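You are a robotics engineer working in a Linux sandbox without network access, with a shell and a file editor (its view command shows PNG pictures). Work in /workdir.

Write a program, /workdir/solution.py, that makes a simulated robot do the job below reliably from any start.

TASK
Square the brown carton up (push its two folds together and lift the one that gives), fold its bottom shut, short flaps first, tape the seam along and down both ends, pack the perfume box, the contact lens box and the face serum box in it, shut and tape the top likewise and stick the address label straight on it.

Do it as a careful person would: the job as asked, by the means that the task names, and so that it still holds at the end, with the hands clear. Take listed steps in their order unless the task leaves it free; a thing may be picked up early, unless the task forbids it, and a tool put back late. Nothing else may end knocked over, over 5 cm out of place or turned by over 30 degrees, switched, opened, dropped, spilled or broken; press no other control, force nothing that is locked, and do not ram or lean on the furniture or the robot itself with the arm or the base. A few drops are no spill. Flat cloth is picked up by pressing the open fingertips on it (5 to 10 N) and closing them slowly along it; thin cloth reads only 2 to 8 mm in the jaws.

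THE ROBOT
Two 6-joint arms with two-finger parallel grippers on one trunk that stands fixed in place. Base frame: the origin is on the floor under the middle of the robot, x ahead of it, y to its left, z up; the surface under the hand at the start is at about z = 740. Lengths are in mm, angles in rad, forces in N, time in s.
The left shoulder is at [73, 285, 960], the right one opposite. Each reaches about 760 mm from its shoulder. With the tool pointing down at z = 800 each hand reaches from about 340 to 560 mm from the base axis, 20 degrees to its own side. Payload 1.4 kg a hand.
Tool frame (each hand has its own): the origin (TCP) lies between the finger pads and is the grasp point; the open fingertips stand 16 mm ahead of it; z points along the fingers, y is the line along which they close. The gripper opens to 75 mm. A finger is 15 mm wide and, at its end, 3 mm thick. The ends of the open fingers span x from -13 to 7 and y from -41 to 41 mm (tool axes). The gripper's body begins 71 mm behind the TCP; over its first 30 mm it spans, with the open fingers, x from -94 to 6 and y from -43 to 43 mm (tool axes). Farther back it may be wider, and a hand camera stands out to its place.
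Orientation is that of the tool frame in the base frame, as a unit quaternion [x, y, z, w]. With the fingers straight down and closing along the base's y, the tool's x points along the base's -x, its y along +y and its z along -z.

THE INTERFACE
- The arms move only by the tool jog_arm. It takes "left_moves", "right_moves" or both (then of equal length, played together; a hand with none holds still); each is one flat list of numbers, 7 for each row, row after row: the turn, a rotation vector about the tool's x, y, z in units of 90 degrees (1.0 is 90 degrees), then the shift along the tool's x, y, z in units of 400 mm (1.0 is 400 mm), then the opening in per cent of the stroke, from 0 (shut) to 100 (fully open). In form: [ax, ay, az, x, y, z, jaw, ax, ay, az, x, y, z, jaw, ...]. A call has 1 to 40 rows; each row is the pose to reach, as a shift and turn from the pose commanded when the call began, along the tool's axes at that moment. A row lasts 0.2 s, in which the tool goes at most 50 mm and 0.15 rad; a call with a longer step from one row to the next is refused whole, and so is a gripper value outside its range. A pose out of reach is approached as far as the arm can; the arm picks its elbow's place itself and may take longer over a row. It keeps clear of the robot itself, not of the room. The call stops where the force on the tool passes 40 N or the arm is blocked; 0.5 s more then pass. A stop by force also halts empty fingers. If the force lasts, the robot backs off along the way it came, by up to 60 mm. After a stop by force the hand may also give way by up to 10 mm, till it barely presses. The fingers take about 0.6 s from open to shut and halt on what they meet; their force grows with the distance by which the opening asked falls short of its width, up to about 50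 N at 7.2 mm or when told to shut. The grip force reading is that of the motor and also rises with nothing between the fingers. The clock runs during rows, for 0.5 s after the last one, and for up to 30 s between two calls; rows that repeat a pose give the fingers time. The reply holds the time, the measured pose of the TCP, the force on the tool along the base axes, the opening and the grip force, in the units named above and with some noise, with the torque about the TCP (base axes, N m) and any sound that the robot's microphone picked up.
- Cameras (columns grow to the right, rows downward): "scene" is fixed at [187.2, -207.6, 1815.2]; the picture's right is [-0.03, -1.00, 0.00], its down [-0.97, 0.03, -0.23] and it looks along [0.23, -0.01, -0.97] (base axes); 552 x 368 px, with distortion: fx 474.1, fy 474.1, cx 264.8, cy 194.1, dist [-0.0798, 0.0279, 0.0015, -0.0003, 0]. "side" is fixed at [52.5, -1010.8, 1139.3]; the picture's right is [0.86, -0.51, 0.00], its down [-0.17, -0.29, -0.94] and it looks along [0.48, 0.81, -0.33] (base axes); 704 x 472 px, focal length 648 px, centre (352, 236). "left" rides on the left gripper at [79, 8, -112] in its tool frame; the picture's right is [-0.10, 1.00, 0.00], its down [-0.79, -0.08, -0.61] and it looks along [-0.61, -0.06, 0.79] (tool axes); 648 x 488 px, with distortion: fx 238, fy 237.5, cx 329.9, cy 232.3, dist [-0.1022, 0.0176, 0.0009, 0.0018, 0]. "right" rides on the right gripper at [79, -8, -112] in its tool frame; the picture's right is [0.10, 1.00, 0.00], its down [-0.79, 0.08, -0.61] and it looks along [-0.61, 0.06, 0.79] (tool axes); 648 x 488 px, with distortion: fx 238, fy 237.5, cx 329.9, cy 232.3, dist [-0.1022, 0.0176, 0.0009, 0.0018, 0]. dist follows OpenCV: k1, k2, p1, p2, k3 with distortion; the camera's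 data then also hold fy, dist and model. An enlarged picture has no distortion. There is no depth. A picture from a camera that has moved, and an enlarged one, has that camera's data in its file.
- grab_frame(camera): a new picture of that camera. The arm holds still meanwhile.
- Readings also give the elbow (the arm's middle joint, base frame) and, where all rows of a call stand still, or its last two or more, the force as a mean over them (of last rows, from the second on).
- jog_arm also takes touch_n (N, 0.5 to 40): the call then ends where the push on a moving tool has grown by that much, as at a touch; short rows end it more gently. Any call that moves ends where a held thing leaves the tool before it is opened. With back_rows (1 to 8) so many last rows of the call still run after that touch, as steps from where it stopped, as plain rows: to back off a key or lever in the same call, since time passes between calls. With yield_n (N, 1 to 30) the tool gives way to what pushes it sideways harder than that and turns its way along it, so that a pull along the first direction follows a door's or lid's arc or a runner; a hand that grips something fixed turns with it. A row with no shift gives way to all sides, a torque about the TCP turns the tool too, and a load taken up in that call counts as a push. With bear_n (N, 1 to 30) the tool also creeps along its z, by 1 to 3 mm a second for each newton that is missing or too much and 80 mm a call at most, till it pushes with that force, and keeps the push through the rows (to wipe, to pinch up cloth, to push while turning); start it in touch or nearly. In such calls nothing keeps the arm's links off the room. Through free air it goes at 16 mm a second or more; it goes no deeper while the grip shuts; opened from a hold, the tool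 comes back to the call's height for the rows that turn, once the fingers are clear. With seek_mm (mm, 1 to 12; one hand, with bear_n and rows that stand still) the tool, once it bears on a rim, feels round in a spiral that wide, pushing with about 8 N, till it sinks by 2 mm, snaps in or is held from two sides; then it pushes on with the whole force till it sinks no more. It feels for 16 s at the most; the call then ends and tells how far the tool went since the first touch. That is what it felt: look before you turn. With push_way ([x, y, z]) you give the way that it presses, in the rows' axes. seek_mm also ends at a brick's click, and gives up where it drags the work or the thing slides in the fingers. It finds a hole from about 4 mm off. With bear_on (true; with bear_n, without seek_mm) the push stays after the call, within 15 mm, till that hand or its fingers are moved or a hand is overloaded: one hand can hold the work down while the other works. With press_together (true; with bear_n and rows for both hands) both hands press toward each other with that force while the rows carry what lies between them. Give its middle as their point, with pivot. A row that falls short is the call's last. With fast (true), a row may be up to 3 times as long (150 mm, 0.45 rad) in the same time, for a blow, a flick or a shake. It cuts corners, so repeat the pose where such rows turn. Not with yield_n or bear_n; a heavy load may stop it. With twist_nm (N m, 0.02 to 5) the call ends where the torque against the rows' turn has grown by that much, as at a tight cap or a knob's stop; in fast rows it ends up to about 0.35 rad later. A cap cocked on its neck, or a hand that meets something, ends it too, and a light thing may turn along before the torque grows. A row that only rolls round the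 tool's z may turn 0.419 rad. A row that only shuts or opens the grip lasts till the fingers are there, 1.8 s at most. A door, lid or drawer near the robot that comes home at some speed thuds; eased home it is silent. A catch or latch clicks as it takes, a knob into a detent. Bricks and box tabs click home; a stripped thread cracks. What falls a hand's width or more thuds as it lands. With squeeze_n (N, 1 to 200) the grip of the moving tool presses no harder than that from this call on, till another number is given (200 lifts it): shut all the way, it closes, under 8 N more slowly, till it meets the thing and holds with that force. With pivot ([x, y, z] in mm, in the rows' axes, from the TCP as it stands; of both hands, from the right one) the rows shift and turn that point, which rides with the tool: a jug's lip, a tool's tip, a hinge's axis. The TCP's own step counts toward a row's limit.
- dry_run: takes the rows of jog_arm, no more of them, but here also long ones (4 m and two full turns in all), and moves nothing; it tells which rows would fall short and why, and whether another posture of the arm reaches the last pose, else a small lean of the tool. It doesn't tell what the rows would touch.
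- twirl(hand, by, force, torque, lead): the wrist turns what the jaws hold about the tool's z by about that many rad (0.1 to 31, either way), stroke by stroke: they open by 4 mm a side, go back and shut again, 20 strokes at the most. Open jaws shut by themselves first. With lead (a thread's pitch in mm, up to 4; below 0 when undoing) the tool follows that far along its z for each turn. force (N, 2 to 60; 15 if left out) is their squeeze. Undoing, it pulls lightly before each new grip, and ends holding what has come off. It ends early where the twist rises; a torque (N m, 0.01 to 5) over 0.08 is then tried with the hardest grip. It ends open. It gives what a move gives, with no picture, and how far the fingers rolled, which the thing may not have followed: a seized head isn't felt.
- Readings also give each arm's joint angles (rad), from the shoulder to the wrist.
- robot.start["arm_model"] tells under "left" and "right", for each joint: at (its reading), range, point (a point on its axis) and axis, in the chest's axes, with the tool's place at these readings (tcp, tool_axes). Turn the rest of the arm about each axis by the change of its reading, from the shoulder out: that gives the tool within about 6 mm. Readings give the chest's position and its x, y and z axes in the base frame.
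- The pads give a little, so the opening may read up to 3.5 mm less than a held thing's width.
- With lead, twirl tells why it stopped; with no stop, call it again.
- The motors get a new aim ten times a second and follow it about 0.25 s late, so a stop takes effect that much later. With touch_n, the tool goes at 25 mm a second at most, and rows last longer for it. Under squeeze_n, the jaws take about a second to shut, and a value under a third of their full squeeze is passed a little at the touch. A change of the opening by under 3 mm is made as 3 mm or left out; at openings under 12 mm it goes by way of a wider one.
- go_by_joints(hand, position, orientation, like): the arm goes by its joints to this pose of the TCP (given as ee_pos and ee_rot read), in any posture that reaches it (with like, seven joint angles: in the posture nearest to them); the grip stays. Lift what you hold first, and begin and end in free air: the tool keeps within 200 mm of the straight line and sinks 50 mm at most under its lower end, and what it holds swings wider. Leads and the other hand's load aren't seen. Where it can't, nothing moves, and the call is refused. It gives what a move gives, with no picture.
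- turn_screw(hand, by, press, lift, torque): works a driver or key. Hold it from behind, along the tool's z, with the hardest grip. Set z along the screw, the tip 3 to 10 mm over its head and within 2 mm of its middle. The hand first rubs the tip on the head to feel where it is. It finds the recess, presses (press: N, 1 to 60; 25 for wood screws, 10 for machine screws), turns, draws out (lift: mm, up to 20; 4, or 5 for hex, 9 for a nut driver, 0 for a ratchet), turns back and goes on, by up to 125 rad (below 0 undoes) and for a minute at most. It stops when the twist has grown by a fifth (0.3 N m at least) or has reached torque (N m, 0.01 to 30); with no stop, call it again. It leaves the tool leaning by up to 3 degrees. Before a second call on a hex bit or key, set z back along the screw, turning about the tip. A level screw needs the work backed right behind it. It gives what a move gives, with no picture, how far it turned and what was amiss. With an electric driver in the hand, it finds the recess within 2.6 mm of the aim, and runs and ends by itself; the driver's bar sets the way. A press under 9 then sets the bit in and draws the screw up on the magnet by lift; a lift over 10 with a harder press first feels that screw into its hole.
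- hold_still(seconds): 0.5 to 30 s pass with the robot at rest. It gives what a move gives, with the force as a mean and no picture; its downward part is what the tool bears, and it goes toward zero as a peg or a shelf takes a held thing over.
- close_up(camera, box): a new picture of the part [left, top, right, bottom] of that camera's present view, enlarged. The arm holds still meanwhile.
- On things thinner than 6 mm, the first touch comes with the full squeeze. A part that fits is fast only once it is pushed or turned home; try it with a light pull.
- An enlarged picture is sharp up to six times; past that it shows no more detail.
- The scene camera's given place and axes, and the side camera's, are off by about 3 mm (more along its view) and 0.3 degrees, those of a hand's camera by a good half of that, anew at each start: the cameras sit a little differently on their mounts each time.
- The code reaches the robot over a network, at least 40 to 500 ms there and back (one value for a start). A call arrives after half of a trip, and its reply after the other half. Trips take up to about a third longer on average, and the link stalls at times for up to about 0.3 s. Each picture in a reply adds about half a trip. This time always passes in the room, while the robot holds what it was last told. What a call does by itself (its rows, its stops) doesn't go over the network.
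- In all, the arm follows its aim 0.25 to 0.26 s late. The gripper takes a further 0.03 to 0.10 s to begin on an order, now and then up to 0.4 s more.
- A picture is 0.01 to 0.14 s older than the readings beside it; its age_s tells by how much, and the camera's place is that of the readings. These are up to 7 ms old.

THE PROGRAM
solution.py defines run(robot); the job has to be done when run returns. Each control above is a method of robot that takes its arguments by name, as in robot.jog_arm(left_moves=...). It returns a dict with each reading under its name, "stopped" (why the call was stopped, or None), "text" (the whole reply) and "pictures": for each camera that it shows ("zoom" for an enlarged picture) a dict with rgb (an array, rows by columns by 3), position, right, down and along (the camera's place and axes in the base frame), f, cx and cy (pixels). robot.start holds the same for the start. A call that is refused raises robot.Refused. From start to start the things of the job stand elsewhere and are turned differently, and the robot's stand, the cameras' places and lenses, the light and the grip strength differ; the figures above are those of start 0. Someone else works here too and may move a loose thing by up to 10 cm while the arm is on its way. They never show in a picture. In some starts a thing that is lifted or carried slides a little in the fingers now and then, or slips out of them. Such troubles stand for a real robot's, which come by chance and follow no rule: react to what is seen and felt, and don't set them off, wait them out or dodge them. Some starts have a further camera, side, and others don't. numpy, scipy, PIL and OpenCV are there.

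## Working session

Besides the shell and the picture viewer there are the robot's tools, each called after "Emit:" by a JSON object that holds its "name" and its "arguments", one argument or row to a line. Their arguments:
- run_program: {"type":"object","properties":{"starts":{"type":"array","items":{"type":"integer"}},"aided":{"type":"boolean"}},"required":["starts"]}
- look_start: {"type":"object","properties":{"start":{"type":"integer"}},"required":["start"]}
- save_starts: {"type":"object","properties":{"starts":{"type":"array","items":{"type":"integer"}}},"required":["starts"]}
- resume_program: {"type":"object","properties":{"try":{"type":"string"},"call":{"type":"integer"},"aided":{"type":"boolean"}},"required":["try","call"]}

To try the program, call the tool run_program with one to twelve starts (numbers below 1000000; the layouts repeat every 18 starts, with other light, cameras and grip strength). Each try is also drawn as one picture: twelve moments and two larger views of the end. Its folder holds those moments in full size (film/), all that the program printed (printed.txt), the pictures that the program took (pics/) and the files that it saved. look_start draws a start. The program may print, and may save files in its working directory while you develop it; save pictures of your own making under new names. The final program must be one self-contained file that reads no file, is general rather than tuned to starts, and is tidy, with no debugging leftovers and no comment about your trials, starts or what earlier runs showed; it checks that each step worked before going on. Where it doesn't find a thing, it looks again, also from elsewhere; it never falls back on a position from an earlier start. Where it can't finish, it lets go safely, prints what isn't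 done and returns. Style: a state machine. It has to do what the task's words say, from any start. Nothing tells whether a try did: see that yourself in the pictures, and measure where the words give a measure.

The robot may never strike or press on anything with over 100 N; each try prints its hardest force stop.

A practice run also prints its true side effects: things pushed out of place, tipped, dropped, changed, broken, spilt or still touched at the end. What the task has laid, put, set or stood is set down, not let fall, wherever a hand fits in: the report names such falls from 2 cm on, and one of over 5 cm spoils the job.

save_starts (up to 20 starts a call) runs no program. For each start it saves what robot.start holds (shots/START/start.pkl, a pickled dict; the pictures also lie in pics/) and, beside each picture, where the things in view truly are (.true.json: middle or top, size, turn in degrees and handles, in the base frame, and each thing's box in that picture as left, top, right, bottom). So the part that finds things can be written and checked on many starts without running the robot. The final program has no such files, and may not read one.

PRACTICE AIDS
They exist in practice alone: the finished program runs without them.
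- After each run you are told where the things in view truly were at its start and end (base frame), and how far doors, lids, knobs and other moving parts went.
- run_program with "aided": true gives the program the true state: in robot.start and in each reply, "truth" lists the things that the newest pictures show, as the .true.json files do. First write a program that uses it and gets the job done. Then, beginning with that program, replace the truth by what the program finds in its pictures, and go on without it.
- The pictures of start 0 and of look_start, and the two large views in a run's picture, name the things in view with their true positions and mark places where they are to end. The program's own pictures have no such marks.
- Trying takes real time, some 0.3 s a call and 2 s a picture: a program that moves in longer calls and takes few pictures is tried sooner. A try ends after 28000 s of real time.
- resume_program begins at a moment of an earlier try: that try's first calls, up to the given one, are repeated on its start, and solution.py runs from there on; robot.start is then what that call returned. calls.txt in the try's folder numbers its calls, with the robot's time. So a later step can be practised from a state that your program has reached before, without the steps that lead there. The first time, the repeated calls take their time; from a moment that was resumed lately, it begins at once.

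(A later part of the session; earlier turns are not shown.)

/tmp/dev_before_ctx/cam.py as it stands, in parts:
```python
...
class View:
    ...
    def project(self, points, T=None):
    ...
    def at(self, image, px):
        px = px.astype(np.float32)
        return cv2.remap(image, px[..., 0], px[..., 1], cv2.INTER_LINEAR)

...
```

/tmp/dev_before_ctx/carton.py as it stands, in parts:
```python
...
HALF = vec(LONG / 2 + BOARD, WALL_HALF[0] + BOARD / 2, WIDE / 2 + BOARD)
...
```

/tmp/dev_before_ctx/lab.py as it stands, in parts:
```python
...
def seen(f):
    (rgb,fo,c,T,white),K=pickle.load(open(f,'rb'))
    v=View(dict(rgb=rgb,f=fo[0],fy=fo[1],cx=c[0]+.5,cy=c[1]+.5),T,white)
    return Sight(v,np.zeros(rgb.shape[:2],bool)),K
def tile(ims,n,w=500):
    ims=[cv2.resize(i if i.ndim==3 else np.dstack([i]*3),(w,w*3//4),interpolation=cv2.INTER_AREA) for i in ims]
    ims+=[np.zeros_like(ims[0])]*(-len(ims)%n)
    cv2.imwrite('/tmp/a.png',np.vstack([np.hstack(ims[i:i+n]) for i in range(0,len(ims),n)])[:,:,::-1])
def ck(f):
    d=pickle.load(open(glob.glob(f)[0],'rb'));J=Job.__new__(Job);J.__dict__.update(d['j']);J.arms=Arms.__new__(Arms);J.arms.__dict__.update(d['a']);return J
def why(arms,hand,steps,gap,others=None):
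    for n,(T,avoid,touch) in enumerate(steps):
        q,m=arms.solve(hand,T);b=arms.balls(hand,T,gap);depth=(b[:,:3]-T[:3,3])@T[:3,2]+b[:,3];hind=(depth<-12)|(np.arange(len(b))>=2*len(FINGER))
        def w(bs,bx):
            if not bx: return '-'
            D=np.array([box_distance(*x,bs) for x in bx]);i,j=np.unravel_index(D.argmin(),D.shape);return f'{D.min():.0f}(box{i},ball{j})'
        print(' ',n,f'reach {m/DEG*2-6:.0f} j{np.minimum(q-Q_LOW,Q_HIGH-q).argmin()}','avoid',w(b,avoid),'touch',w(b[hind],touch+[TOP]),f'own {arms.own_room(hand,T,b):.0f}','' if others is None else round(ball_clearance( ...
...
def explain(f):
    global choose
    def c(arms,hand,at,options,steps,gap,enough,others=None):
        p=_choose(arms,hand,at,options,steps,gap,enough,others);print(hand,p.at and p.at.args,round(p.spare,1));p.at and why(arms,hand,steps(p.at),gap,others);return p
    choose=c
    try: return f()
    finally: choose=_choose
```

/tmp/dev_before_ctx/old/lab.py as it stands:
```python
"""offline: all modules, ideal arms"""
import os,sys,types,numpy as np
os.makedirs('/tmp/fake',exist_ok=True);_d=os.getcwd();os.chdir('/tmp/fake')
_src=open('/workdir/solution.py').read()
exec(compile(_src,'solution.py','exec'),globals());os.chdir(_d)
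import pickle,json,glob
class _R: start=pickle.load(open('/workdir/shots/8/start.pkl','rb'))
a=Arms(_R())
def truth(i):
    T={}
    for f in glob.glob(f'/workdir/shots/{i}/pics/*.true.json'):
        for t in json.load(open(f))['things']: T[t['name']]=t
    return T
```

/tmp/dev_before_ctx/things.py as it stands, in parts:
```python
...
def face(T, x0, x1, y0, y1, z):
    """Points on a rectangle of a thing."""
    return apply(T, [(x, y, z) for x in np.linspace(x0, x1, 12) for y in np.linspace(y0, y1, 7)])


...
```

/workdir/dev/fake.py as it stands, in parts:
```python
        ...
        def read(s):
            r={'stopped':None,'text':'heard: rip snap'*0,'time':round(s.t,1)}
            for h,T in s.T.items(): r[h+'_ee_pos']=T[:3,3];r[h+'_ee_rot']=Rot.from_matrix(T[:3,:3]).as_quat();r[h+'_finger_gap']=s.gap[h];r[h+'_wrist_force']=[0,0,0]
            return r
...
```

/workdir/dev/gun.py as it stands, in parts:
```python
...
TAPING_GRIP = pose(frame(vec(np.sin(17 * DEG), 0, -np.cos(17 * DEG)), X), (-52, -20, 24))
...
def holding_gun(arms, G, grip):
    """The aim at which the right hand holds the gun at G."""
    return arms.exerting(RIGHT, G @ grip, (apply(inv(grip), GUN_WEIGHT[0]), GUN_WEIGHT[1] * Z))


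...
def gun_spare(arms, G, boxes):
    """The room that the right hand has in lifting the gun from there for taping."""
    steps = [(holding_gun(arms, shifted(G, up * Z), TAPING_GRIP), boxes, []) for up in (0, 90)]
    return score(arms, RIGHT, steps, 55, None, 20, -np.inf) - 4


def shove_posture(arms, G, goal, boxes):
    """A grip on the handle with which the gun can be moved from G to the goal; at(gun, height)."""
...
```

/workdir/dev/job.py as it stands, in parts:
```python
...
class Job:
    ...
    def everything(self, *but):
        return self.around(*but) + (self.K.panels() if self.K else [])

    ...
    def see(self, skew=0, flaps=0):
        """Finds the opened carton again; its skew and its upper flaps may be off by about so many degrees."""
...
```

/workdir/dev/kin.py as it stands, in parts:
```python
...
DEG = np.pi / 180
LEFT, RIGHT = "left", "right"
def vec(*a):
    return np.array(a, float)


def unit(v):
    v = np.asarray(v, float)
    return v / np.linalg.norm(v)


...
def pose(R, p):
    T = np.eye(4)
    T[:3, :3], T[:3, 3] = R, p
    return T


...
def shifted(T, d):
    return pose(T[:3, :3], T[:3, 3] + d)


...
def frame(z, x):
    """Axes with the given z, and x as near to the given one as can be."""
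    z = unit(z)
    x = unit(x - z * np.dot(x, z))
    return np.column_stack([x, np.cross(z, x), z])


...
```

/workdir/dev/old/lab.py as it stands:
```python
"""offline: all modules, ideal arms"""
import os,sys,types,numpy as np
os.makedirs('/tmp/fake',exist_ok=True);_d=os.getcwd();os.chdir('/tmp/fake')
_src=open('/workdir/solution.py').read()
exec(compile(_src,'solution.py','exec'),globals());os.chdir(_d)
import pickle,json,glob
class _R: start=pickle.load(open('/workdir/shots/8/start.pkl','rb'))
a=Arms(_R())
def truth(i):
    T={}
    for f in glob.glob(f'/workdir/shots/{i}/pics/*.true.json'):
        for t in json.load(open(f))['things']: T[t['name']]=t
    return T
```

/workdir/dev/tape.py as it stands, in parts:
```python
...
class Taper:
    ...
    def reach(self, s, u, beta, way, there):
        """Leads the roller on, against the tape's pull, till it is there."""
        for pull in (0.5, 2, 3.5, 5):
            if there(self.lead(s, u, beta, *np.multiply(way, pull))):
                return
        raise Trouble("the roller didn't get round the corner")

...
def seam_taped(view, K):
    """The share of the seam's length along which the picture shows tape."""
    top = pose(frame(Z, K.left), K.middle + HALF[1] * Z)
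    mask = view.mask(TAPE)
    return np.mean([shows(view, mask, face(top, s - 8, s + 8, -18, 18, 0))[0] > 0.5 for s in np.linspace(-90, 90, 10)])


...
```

View /tmp/a.png

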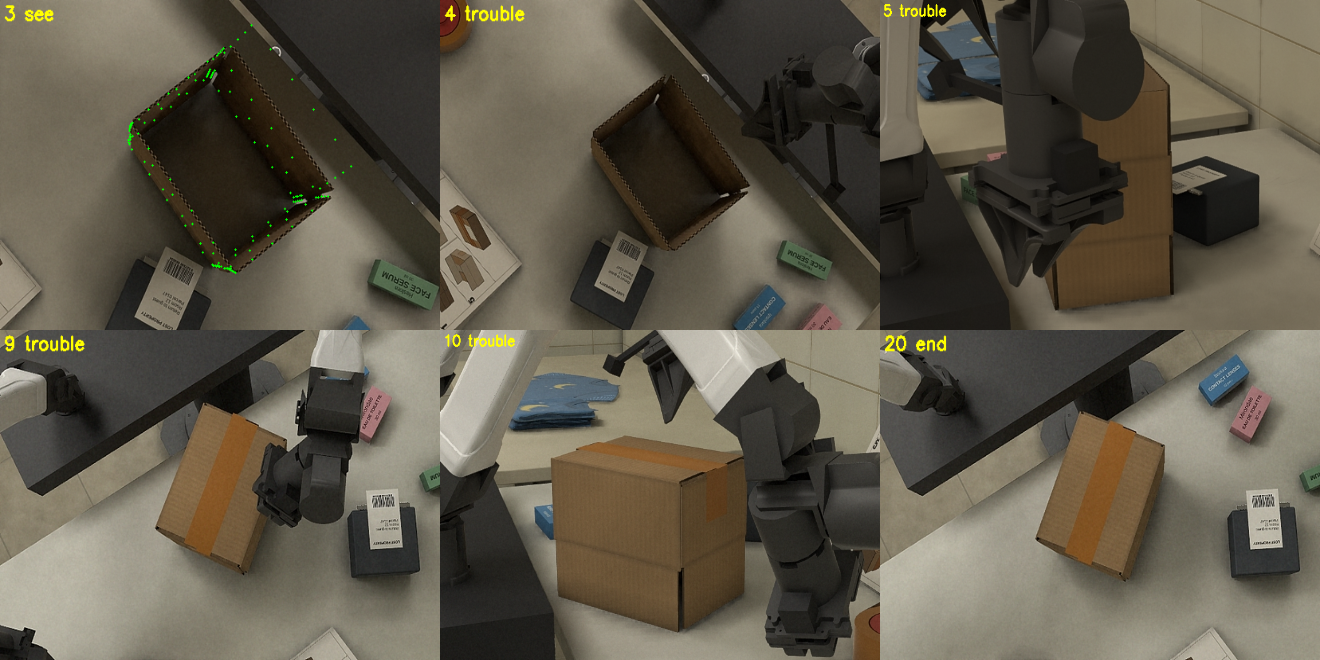

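```bash
cd /workdir; ls runs/085_start62/film/ | tr '\n' ' '; python3 -c "
import cv2,numpy as np,glob
g=lambda p:sorted(glob.glob(p))
sc=g('runs/085_start62/pics/*scene.png')[-1]
fs=['runs/085_start67/v008_see.png','runs/085_start67/v029_see.png',sc,'runs/085_start40/v026_end.png','runs/085_start40/v003_trouble.png','runs/085_start40/v004_trouble.png']
ims=[cv2.resize(cv2.imread(f),(440,330)) for f in fs];print(sc)
cv2.imwrite('/tmp/a.png',np.vstack([np.hstack(ims[:3]),np.hstack(ims[3:])]))"; grep -v "true \|  . carry\|  .rip" runs/085_start40/log.txt | cut -c1-150 | grep -m1 -A34 "^pack"; grep -n "TAPE\b\|def mask" -A3 dev/cam.py | head -30
```

```text
00_0s.png 01_67s.png 02_122s.png 03_245s.png 04_488s.png 05_619s.png 06_659s.png 07_669s.png 08_672s.png 09_676s.png 10_682s.png 11_684s.png runs/085_start62/pics/480_scene.png
pack n=602 t=1003 cpu=69
  . place 390 -80 U yaw -22 skew 90 [ 2  2  0 -1] -0.22
  . good contact lens box [-2.5  7.4] [48. 22. 13.] 0.87
  . good contact lens box [0.3 0.4] [48. 22. 13.] 0.76
  . good contact lens box [ 0.2 -0.4] [48. 22. 13.] 0.62
  . gripped 43.6
   TEXT[621] stopped in row 9 (left hand): the force on the tool passed its limit at 51 N (the readings are from after the stop); the commanded pose i
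!! pack stopped in row 9 (left hand): the force on the tool passed its limit at 51 N (the readings are from after the stop) ['put_in', 'go', 'move', '
  . TROUBLE pack stopped in row 9 (left hand): the force on the tool passed its limit at 51 N (the readings are from after the stop)
  . seen 379 -67 U yaw -21 skew 90 [ 2  3  1 -2] 0.96
  . inside ['face serum box']
pack n=642 t=1069 cpu=75
  . place 390 -80 U yaw -22 skew 90 [ 2  3  1 -2] -0.94
  . good contact lens box [-2.2  6.6] [48. 22. 13.] 0.87
  . good contact lens box [0.  1.2] [48. 22. 13.] 0.75
  . good contact lens box [0.2 0. ] [48. 22. 13.] 0.62
  . gripped 43.2
  . in 0 [ 1.3 -0.4  2.1] 43.2
  . inside ['face serum box', 'contact lens box']
pack n=677 t=1120 cpu=78
  . place 390 -80 U yaw -22 skew 90 [ 2  3  1 -2] -0.94
  . good perfume box [-3.1  6.2] [44. 23. 18.] 1.0
  . good perfume box [0.3 0.6] [44. 23. 18.] 0.76
  . good perfume box [0.4 0.3] [44. 23. 18.] 0.64
  . gripped 46.1
!! pack the carton has been moved ['put_in', 'travel', 'guard'] 694
  . TROUBLE pack the carton has been moved
  . seen 369 -73 U yaw -21 skew 90 [ 1  2  1 -2] 0.95
  . inside ['face serum box', 'contact lens box']
pack n=713 t=1181 cpu=86
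  . place 390 -80 U yaw -22 skew 90 [ 1  2  1 -2] 0.06
  . seen 389 -82 U yaw -22 skew 90 [ 2  2  0 -2] 0.96
  . good perfume box [-3.2  6.7] [44. 23. 18.] 1.0
  . good perfume box [0.1 0.3] [44. 23. 18.] 0.76
  . good perfume box [0.3 0.2] [44. 23. 18.] 0.57
7:RED, AMBER, TAPE = (0.95, 0.05, 0.4), (0.45, 0.9, 0.35), (0.4, 0.75, 0.28)
8-
9-
10-class View:
--
38:    def mask(self, colour):
39-        return (np.linalg.norm(self.chroma - np.float32(colour[:2]), axis=2) < colour[2]) & (self.grey > 0.12)
40-
41-    def project(self, points, T=None):
```

View /tmp/a.png

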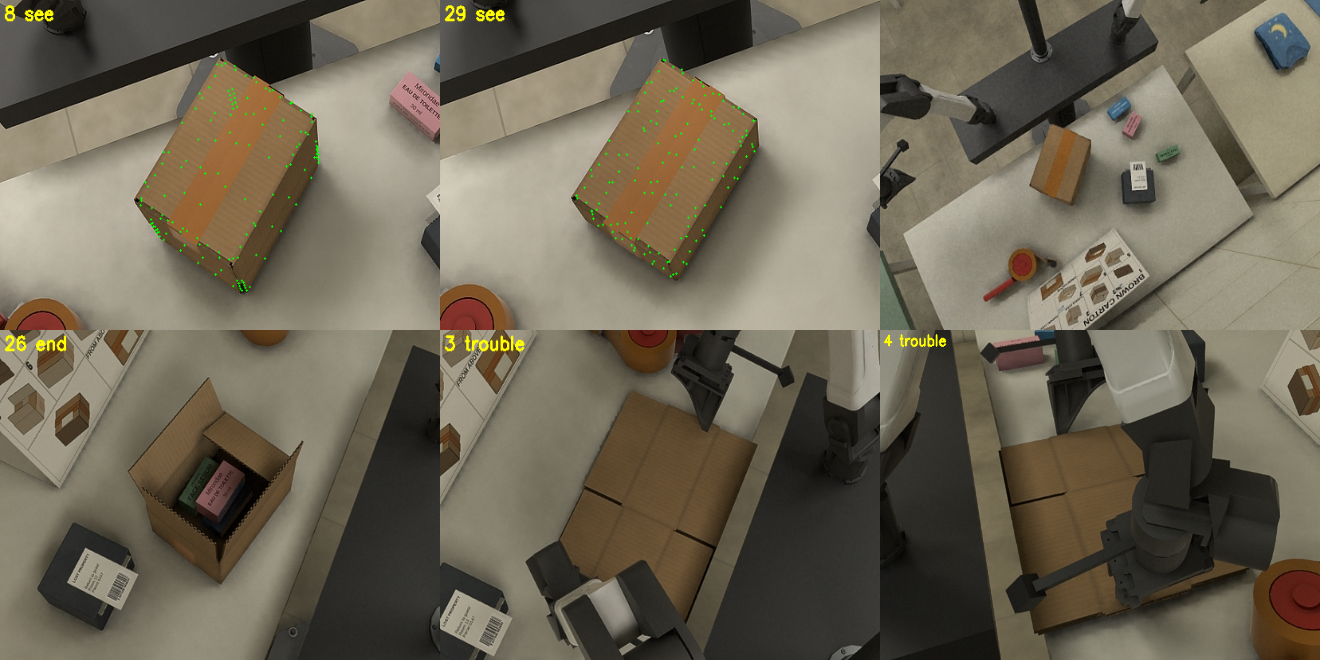

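```bash
cd /workdir; grep -h "  . in \|inside" runs/085_start40/log.txt | tr '\n' '|'; echo; for s in 38 42 45 67 68 70; do grep -h "  . in " runs/085_start$s/log.txt | tr '\n' '|'; echo; done; for s in 42 67 68; do echo "== $s"; grep -v "true \|TEXT" runs/085_start$s/log.txt | grep -B5 "^!!.*jammed" | grep "short\|splayed" | grep -v '!!' | cut -c1-90 | head -9; done; echo; grep -h "  . good" runs/085_start*/log.txt | awk '{print $NF}' | sort -n | head -24 | tr '\n' ' '; grep -h "  . gun \[" runs/085_start*/log.txt | awk '{print $NF}' | sort -n | head -8 | tr '\n' ' '; grep -h "label still\|feeder bare" runs/085_start*/log.txt | cut -c4-50 | tr '\n' '|'
```

```text
  . in 0 [ 2.1 -1.8  3.6] 33.8|  . inside ['face serum box']|  . inside ['face serum box']|  . in 0 [ 1.3 -0.4  2.1] 43.2|  . inside ['face serum box', 'contact lens box']|  . inside ['face serum box', 'contact lens box']|  . in 7 [-1.7 -5.7 23. ] 46.4|  . inside ['face serum box', 'contact lens box', 'perfume box']|
  . in 0 [ 0.5 -2.2  2.6] 33.8|  . in 0 [0.1 0.1 1.1] 43.2|  . in 0 [ 2.3 -5.1  6.1] 46.0|
  . in 0 [ 0.1 -4.9  2.3] 33.6|  . in 0 [-0.4 -1.5  2. ] 43.3|  . in 0 [ 2.3 -1.8  4. ] 46.1|
  . in 0 [ 1.2 -1.2  1.7] 33.6|  . in 0 [ 1.4 -2.5  3. ] 43.6|  . in 0 [ 3.2 -5.4  5.2] 46.0|
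  . in 0 [-1.  -3.6  2.9] 33.5|  . in 0 [-0.3 -1.2  5. ] 43.4|  . in 0 [ 0.3 -6.7  2.8] 45.9|
  . in 0 [-0.7 -2.9  2.2] 33.6|  . in 0 [ 1.1 -2.4  2. ] 43.2|  . in 0 [-0.1 -3.6  4. ] 46.1|
  . in 0 [ 2.7 -5.2  5.4] 33.6|  . in 0 [-0.7 -3.5  2.8] 43.4|  . in 0 [ 2.9 -4.1  4.9] 46.1|
== 42
  . splayed [-14.4   9.7  -1.7] [12.8 -5.7  4.3]
  . short 30 [ -6.  -15.6 -10.4] [ 0.1  7.8 -0.2] 7.8
  . short 45 [ -9.5 -24.4 -12.6] [-0.4 14.8 -5.9] 16.0
  . short 65 [-17.  -30.9  -9.3] [ -0.4  19.4 -14.9] 24.5
fold_shorts n=628 t=1211 cpu=88
  . splayed [-14.3   9.   -2.3] [12.9 -5.5  4.4]
  . short 30 [ -5.2 -16.1  -9.6] [-0.5 11.4 -4.5] 12.3
  . short 45 [ -8.6 -24.  -10.5] [ -1.2  17.2 -10.7] 20.3
  . splayed [-18.4   7.9  -7.6] [ 7.  -3.8  1.6]
== 67
  . splayed [-14.4   8.5  -1.3] [13.5 -5.   5.4]
  . short 30 [ -4.9 -14.6  -7.7] [-1.1 12.6 -6.8] 14.4
  . short 45 [ -7.4 -24.3 -13.2] [-0.9 15.  -5. ] 15.8
  . short 65 [-13.3 -33.7 -13.2] [ -0.9  18.8 -10.3] 21.5
== 68
  . splayed [-14.6   8.2  -2.2] [11.6 -4.8  3.2]
  . short 30 [-2.1 -5.2 -1.7] [-1.   9.5 -8.8] 13.0
  . short 45 [-3.3 -7.2 -1.9] [-1.1  9.2 -8.8] 12.8
  . short 65 [-3.5 -5.6  0.9] [ -1.4  10.1 -12.9] 16.5

0.0 0.16 0.21 0.22 0.23 0.25 0.26 0.33 0.39 0.41 0.42 0.44 0.44 0.45 0.46 0.46 0.46 0.46 0.47 0.47 0.48 0.48 0.48 0.48 0.53 0.53 0.55 0.55 0.55 0.56 0.56 0.56  label still [3.2 0. ]| label still [3.2 0. ]| feeder bare [1. 1.]| label still [1.3 0. ]| label still [1.3 0. ]| feeder bare [1. 1.]| label still [1.2 0.1]| label still [2.1 0. ]| feeder bare [1. 1.]| label still [1.8 0. ]| label still [4.8 0. ]| feeder bare [1. 1.]| label still [3.3 0. ]| label still [3.3 0. ]| feeder bare [1. 1.]|
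```

```bash
cd /workdir
sed -n 1,70p dev/cam.py | grep -v '^$'; cat > /tmp/m.py <<'EOF'
exec(open('/workdir/dev/lab.py').read())
for f in sorted(glob.glob('runs/08[35]_start*/see*.pkl')):
    S,K=seen(f);v=S.view
    if K.lying or K.flaps[K.upper].min()<89*DEG or (int(f[-7:-4])%3): continue
    top=pose(frame(Z,K.left),K.middle+HALF[1]*Z)
    def ch(s,y0,y1): return np.median(v.at(v.chroma,v.project(face(top,s-8,s+8,y0,y1,0))),axis=0)
    D=np.array([ch(s,-14,14)-(ch(s,38,56)+ch(s,-56,-38))/2 for s in np.linspace(-90,90,10)])
    N=np.array([ch(s,38,56)-ch(s,-56,-38) for s in np.linspace(-90,90,10)])
    print(f[5:-4],np.round(np.median(D,0)*100),'min',np.round((D@unit(vec(.4,1))).min()*100),'board',np.round(np.abs(np.median(N@unit(vec(.4,1))))*100),round(seam_taped(v,K),1),end=' | ')
EOF
python3 /tmp/m.py
```

```text
# ---------------------------------------------------------------- pictures
# Colours as (log red/green, log green/blue) against the table's white, and how far they may stray.
BROWN, PINK, BLUE, GREEN = (0.21, 0.31, 0.15), (0.31, -0.12, 0.17), (-0.55, -0.37, 0.3), (-0.26, 0.15, 0.15)
BROWN_BOARD = (0.26, 0.38)
RED, AMBER, TAPE = (0.95, 0.05, 0.4), (0.45, 0.9, 0.35), (0.4, 0.75, 0.28)
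class View:
    """A picture with its camera."""
    def __init__(self, data, T=None, white=None):
        self.rgb = np.ascontiguousarray(data["rgb"])
        self.f = vec(data["f"], data.get("fy", data["f"]))
        self.c = vec(data["cx"], data["cy"]) - 0.5
        self.dist = np.zeros(5) if data.get("dist") is None else np.array(data["dist"], float)
        self.T = pose(frame(data["along"], np.array(data["right"])), data["position"]) if T is None else T
        self.size = self.rgb.shape[1::-1]
        self.white = self.table_white() if white is None else white
        self.level = cv2.GaussianBlur(self.rgb.astype(np.float32), (0, 0), 0.8) / self.white.astype(np.float32)
        logs = np.log(self.level + 0.02)
        self.chroma = logs[..., :2] - logs[..., 1:]
        self.grey = self.level.mean(2)
        self.hidden = self.mount = None
    def table_white(self):
        """The colour of the table top: the commonest bright, nearly grey one."""
        px = self.project(grid(vec(200, -750, TABLE), 8 * X, 8 * Y, 70, 150).reshape(-1, 3))
        px = px[self.inside(px)].round().astype(int)
        rgb = cv2.blur(self.rgb, (3, 3)).astype(float) + 1
        c = rgb[px[:, 1], px[:, 0]] if len(px) > 500 else rgb[::4, ::4].reshape(-1, 3)
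        c = c[c[:, 1] > 0.7 * np.percentile(c[:, 1], 90)]
        chroma = np.log(c[:, :2] / c[:, 1:])
        grey = (np.abs(chroma - (0.02, 0.1)) < (0.13, 0.19)).all(1)
        return np.median(c[grey] if grey.sum() > 30 else c, 0)
    def mask(self, colour):
        return (np.linalg.norm(self.chroma - np.float32(colour[:2]), axis=2) < colour[2]) & (self.grey > 0.12)
    def project(self, points, T=None):
        T = self.T if T is None else T
        p = (np.asarray(points, float) - T[:3, 3]) @ T[:3, :3]
        depth = np.maximum(p[..., 2], 1.0)
        x, y = np.clip(p[..., 0] / depth, -4, 4), np.clip(p[..., 1] / depth, -4, 4)
        k1, k2, p1, p2, k3 = self.dist
        r2 = x * x + y * y
        k = 1 + r2 * (k1 + r2 * (k2 + r2 * k3))
        u = x * k + 2 * p1 * x * y + p2 * (r2 + 2 * x * x)
        v = y * k + p1 * (r2 + 2 * y * y) + 2 * p2 * x * y
        return np.stack([u, v], -1) * self.f + self.c
    def rays(self, pixels):
        K = np.array([[self.f[0], 0, self.c[0]], [0, self.f[1], self.c[1]], [0, 0, 1]])
        px = np.asarray(pixels, float).reshape(-1, 1, 2)
        xy = cv2.undistortPointsIter(px, K, self.dist, None, None, (cv2.TERM_CRITERIA_COUNT, 30, 0))[:, 0]
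        return np.column_stack([xy, np.ones(len(xy))]) @ self.T[:3, :3].T
    def on_level(self, pixels, z):
        d = self.rays(pixels)
        return self.T[:3, 3] + d * ((z - self.T[2, 3]) / d[:, 2])[:, None]
    def inside(self, px, margin=0):
        return np.all((px >= margin) & (px <= np.array(self.size) - 1 - margin), -1)
    def at(self, image, px):
        px = px.astype(np.float32)
        return cv2.remap(image, px[..., 0], px[..., 1], cv2.INTER_LINEAR)
    def sample(self, image, points):
083_start38/see015 [[19. 36.]] min 34.0 board 1.0 1.0 | 083_start38/see018 [[19. 35.]] min 34.0 board 1.0 1.0 | 083_start38/see021 [[19. 36.]] min 34.0 board 1.0 1.0 | 083_start40/see012 [[23. 67.]] min 70.0 board 1.0 1.0 | 083_start41/see012 [[20. 41.]] min 41.0 board 0.0 1.0 | 083_start41/see024 [[20. 43.]] min 44.0 board 0.0 1.0 | 083_start41/see027 [[17. 23.]] min 24.0 board 1.0 1.0 | 083_start43/see024 [[22. 37.]] min 11.0 board 19.0 0.6 | 083_start46/see024 [[26. 58.]] min 48.0 board 19.0 1.0 | 083_start53/see027 [[22. 58.]] min 59.0 board 0.0 1.0 | 085_start38/see027 [[24. 39.]] min 37.0 board 19.0 1.0 | 085_start40/see012 [[23. 67.]] min 70.0 board 0.0 1.0 | 085_start45/see039 [[22. 62.]] min 64.0 board 0.0 1.0 | 085_start45/see042 [[22. 61.]] min 64.0 board 0.0 1.0 | 085_start47/see012 [[22. 60.]] min 62.0 board 0.0 1.0 | 085_start67/see033 [[15. 17.]] min 20.0 board 0.0 0.2 | 085_start67/see036 [[15. 17.]] min 20.0 board 0.0 0.2 | 085_start67/see039 [[15. 17.]] min 20.0 board 0.0 0.2 | 085_start67/see042 [[15. 17.]] min 20.0 board 0.0 0.2 | 085_start67/see045 [[15. 17.]] min 20.0 board 0.0 0.2 | 085_start68/see009 [[20. 45.]] min 38.0 board 1.0 1.0 | 085_start70/see027 [[22. 33.]] min 29.0 board 19.0 1.0 | 
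```

```bash
cd /workdir; grep "gun goal" runs/085_start62/log.txt | tail -2; grep -B12 "^!! tape the carton didn" runs/085_start45/log.txt | grep "seen\|place" | cut -c1-70; for s in 68 70; do grep -B7 -A9 "^!! pack no room" runs/085_start$s/log.txt | grep "aside\|place\|seen" | cut -c1-90; done; cat > /tmp/m.py <<'EOF'
exec(open('/workdir/dev/lab.py').read())
import re
last=lambda s,p:sorted(glob.glob(f'runs/085_start{s}/{p}_*.ck'),key=lambda f:int(re.findall(r'_(\d+).ck',f)[0]))[-1]
yaw=lambda T:round(np.arctan2(T[1,0],T[0,0])/DEG)
J=ck(last(62,'tape'));print(62,J.G[:2,3],yaw(J.G),[(g[:2,3],yaw(g)) for g in J.gun_places],J.beyond[0][0][:3,3])
explain(lambda:shove_posture(J.arms,J.G,J.G,J.everything('gun')))
J=ck(last(69,'tape'));print(69,J.G[:2,3],yaw(J.G),gun_spare(J.arms,J.G,J.everything('gun')))
why(J.arms,RIGHT,[(holding_gun(J.arms,shifted(J.G,up*Z),TAPING_GRIP),[],[]) for up in (0,25,45,90)],55)
J=ck(last(66,'clear_table'));print(66,J.edges,J.L[:2,3],{k[0]:(v[0][:2,3],yaw(v[0])) for k,v in J.goods.items()})
im=cv2.imread(sorted(glob.glob('runs/085_start66/pics/*scene.png'))[-1])[:,:,::-1];tile([im],1,640)
EOF
python3 /tmp/m.py; grep -A3 "gun \[" runs/085_start69/log.txt | head -5 | cut -c1-100
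```

```text
  . gun goal 0.0 [ 25. -50.] -47.8
  . gun goal 0.0 [ 25. -50.] -47.8
  . seen 364 -198 S yaw 39 skew 89 [42 87 43 87] 0.93
  . seen 364 -198 S yaw 38 skew 90 [42 87 43 87] 0.94
!! tape the carton didn't get to its place ['bring', 'carry_to'] 415
!! pack no room to move the contact lens box ['put_aside'] 603
  . seen 375 -59 U yaw -20 skew 90 [-1  1  3 -1] 0.91
  . place 350 -55 U yaw -22 skew 90 [ 2  2  0 -2] -0.36
!! pack no room to move the contact lens box ['put_aside'] 513
  . seen 375 -62 U yaw -20 skew 90 [ 2  1  0 -1] 0.88
  . place 350 -55 U yaw -22 skew 90 [ 2  1  0 -1] 0.11
62 [ 573.4 -478.6] 90 [(array([ 467.1, -498.8]), 22), (array([ 455.1, -499.5]), 32)] [ 850. -210.  940.]
right ((-1, 15, -66),) -103.0
  0 reach -92 j3 avoid -22(box0,ball33) touch 50(box0,ball0) own 100 
  1 reach -103 j3 avoid -22(box0,ball33) touch 120(box0,ball0) own 102 
  2 reach -92 j3 avoid -22(box0,ball33) touch 50(box0,ball0) own 100 
  3 reach -103 j3 avoid -22(box0,ball33) touch 120(box0,ball0) own 102 
  . gun [ 406.6 -513.5] 0.65
  . gun [ 408.  -513.2] 0.61
lay_ready n=115 t=190 cpu=9
  . flat [ 380.1 -118.7] 7.3 0.92
  . place 350 -183 L yaw 8 skew 2 [0 0 0 0] 8Traceback (most recent call last):
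  File "/tmp/m.py", line 7, in <module>
    J=ck(last(69,'tape'));print(69,J.G[:2,3],yaw(J.G),gun_spare(J.arms,J.G,J.everything('gun')))
         ~~~~^^^^^^^^^^^
  File "/tmp/m.py", line 3, in <lambda>
    last=lambda s,p:sorted(glob.glob(f'runs/085_start{s}/{p}_*.ck'),key=lambda f:int(re.findall(r'_(\d+).ck',f)[0]))[-1]
                    ~~~~~~~~~~~~~~~~~~~~~~~~~~~~~~~~~~~~~~~~~~~~~~~~~~~~~~~~~~~~~~~~~~~~~~~~~~~~~~~~~~~~~~~~~~~~~~~~^^^^
IndexError: list index out of range
```

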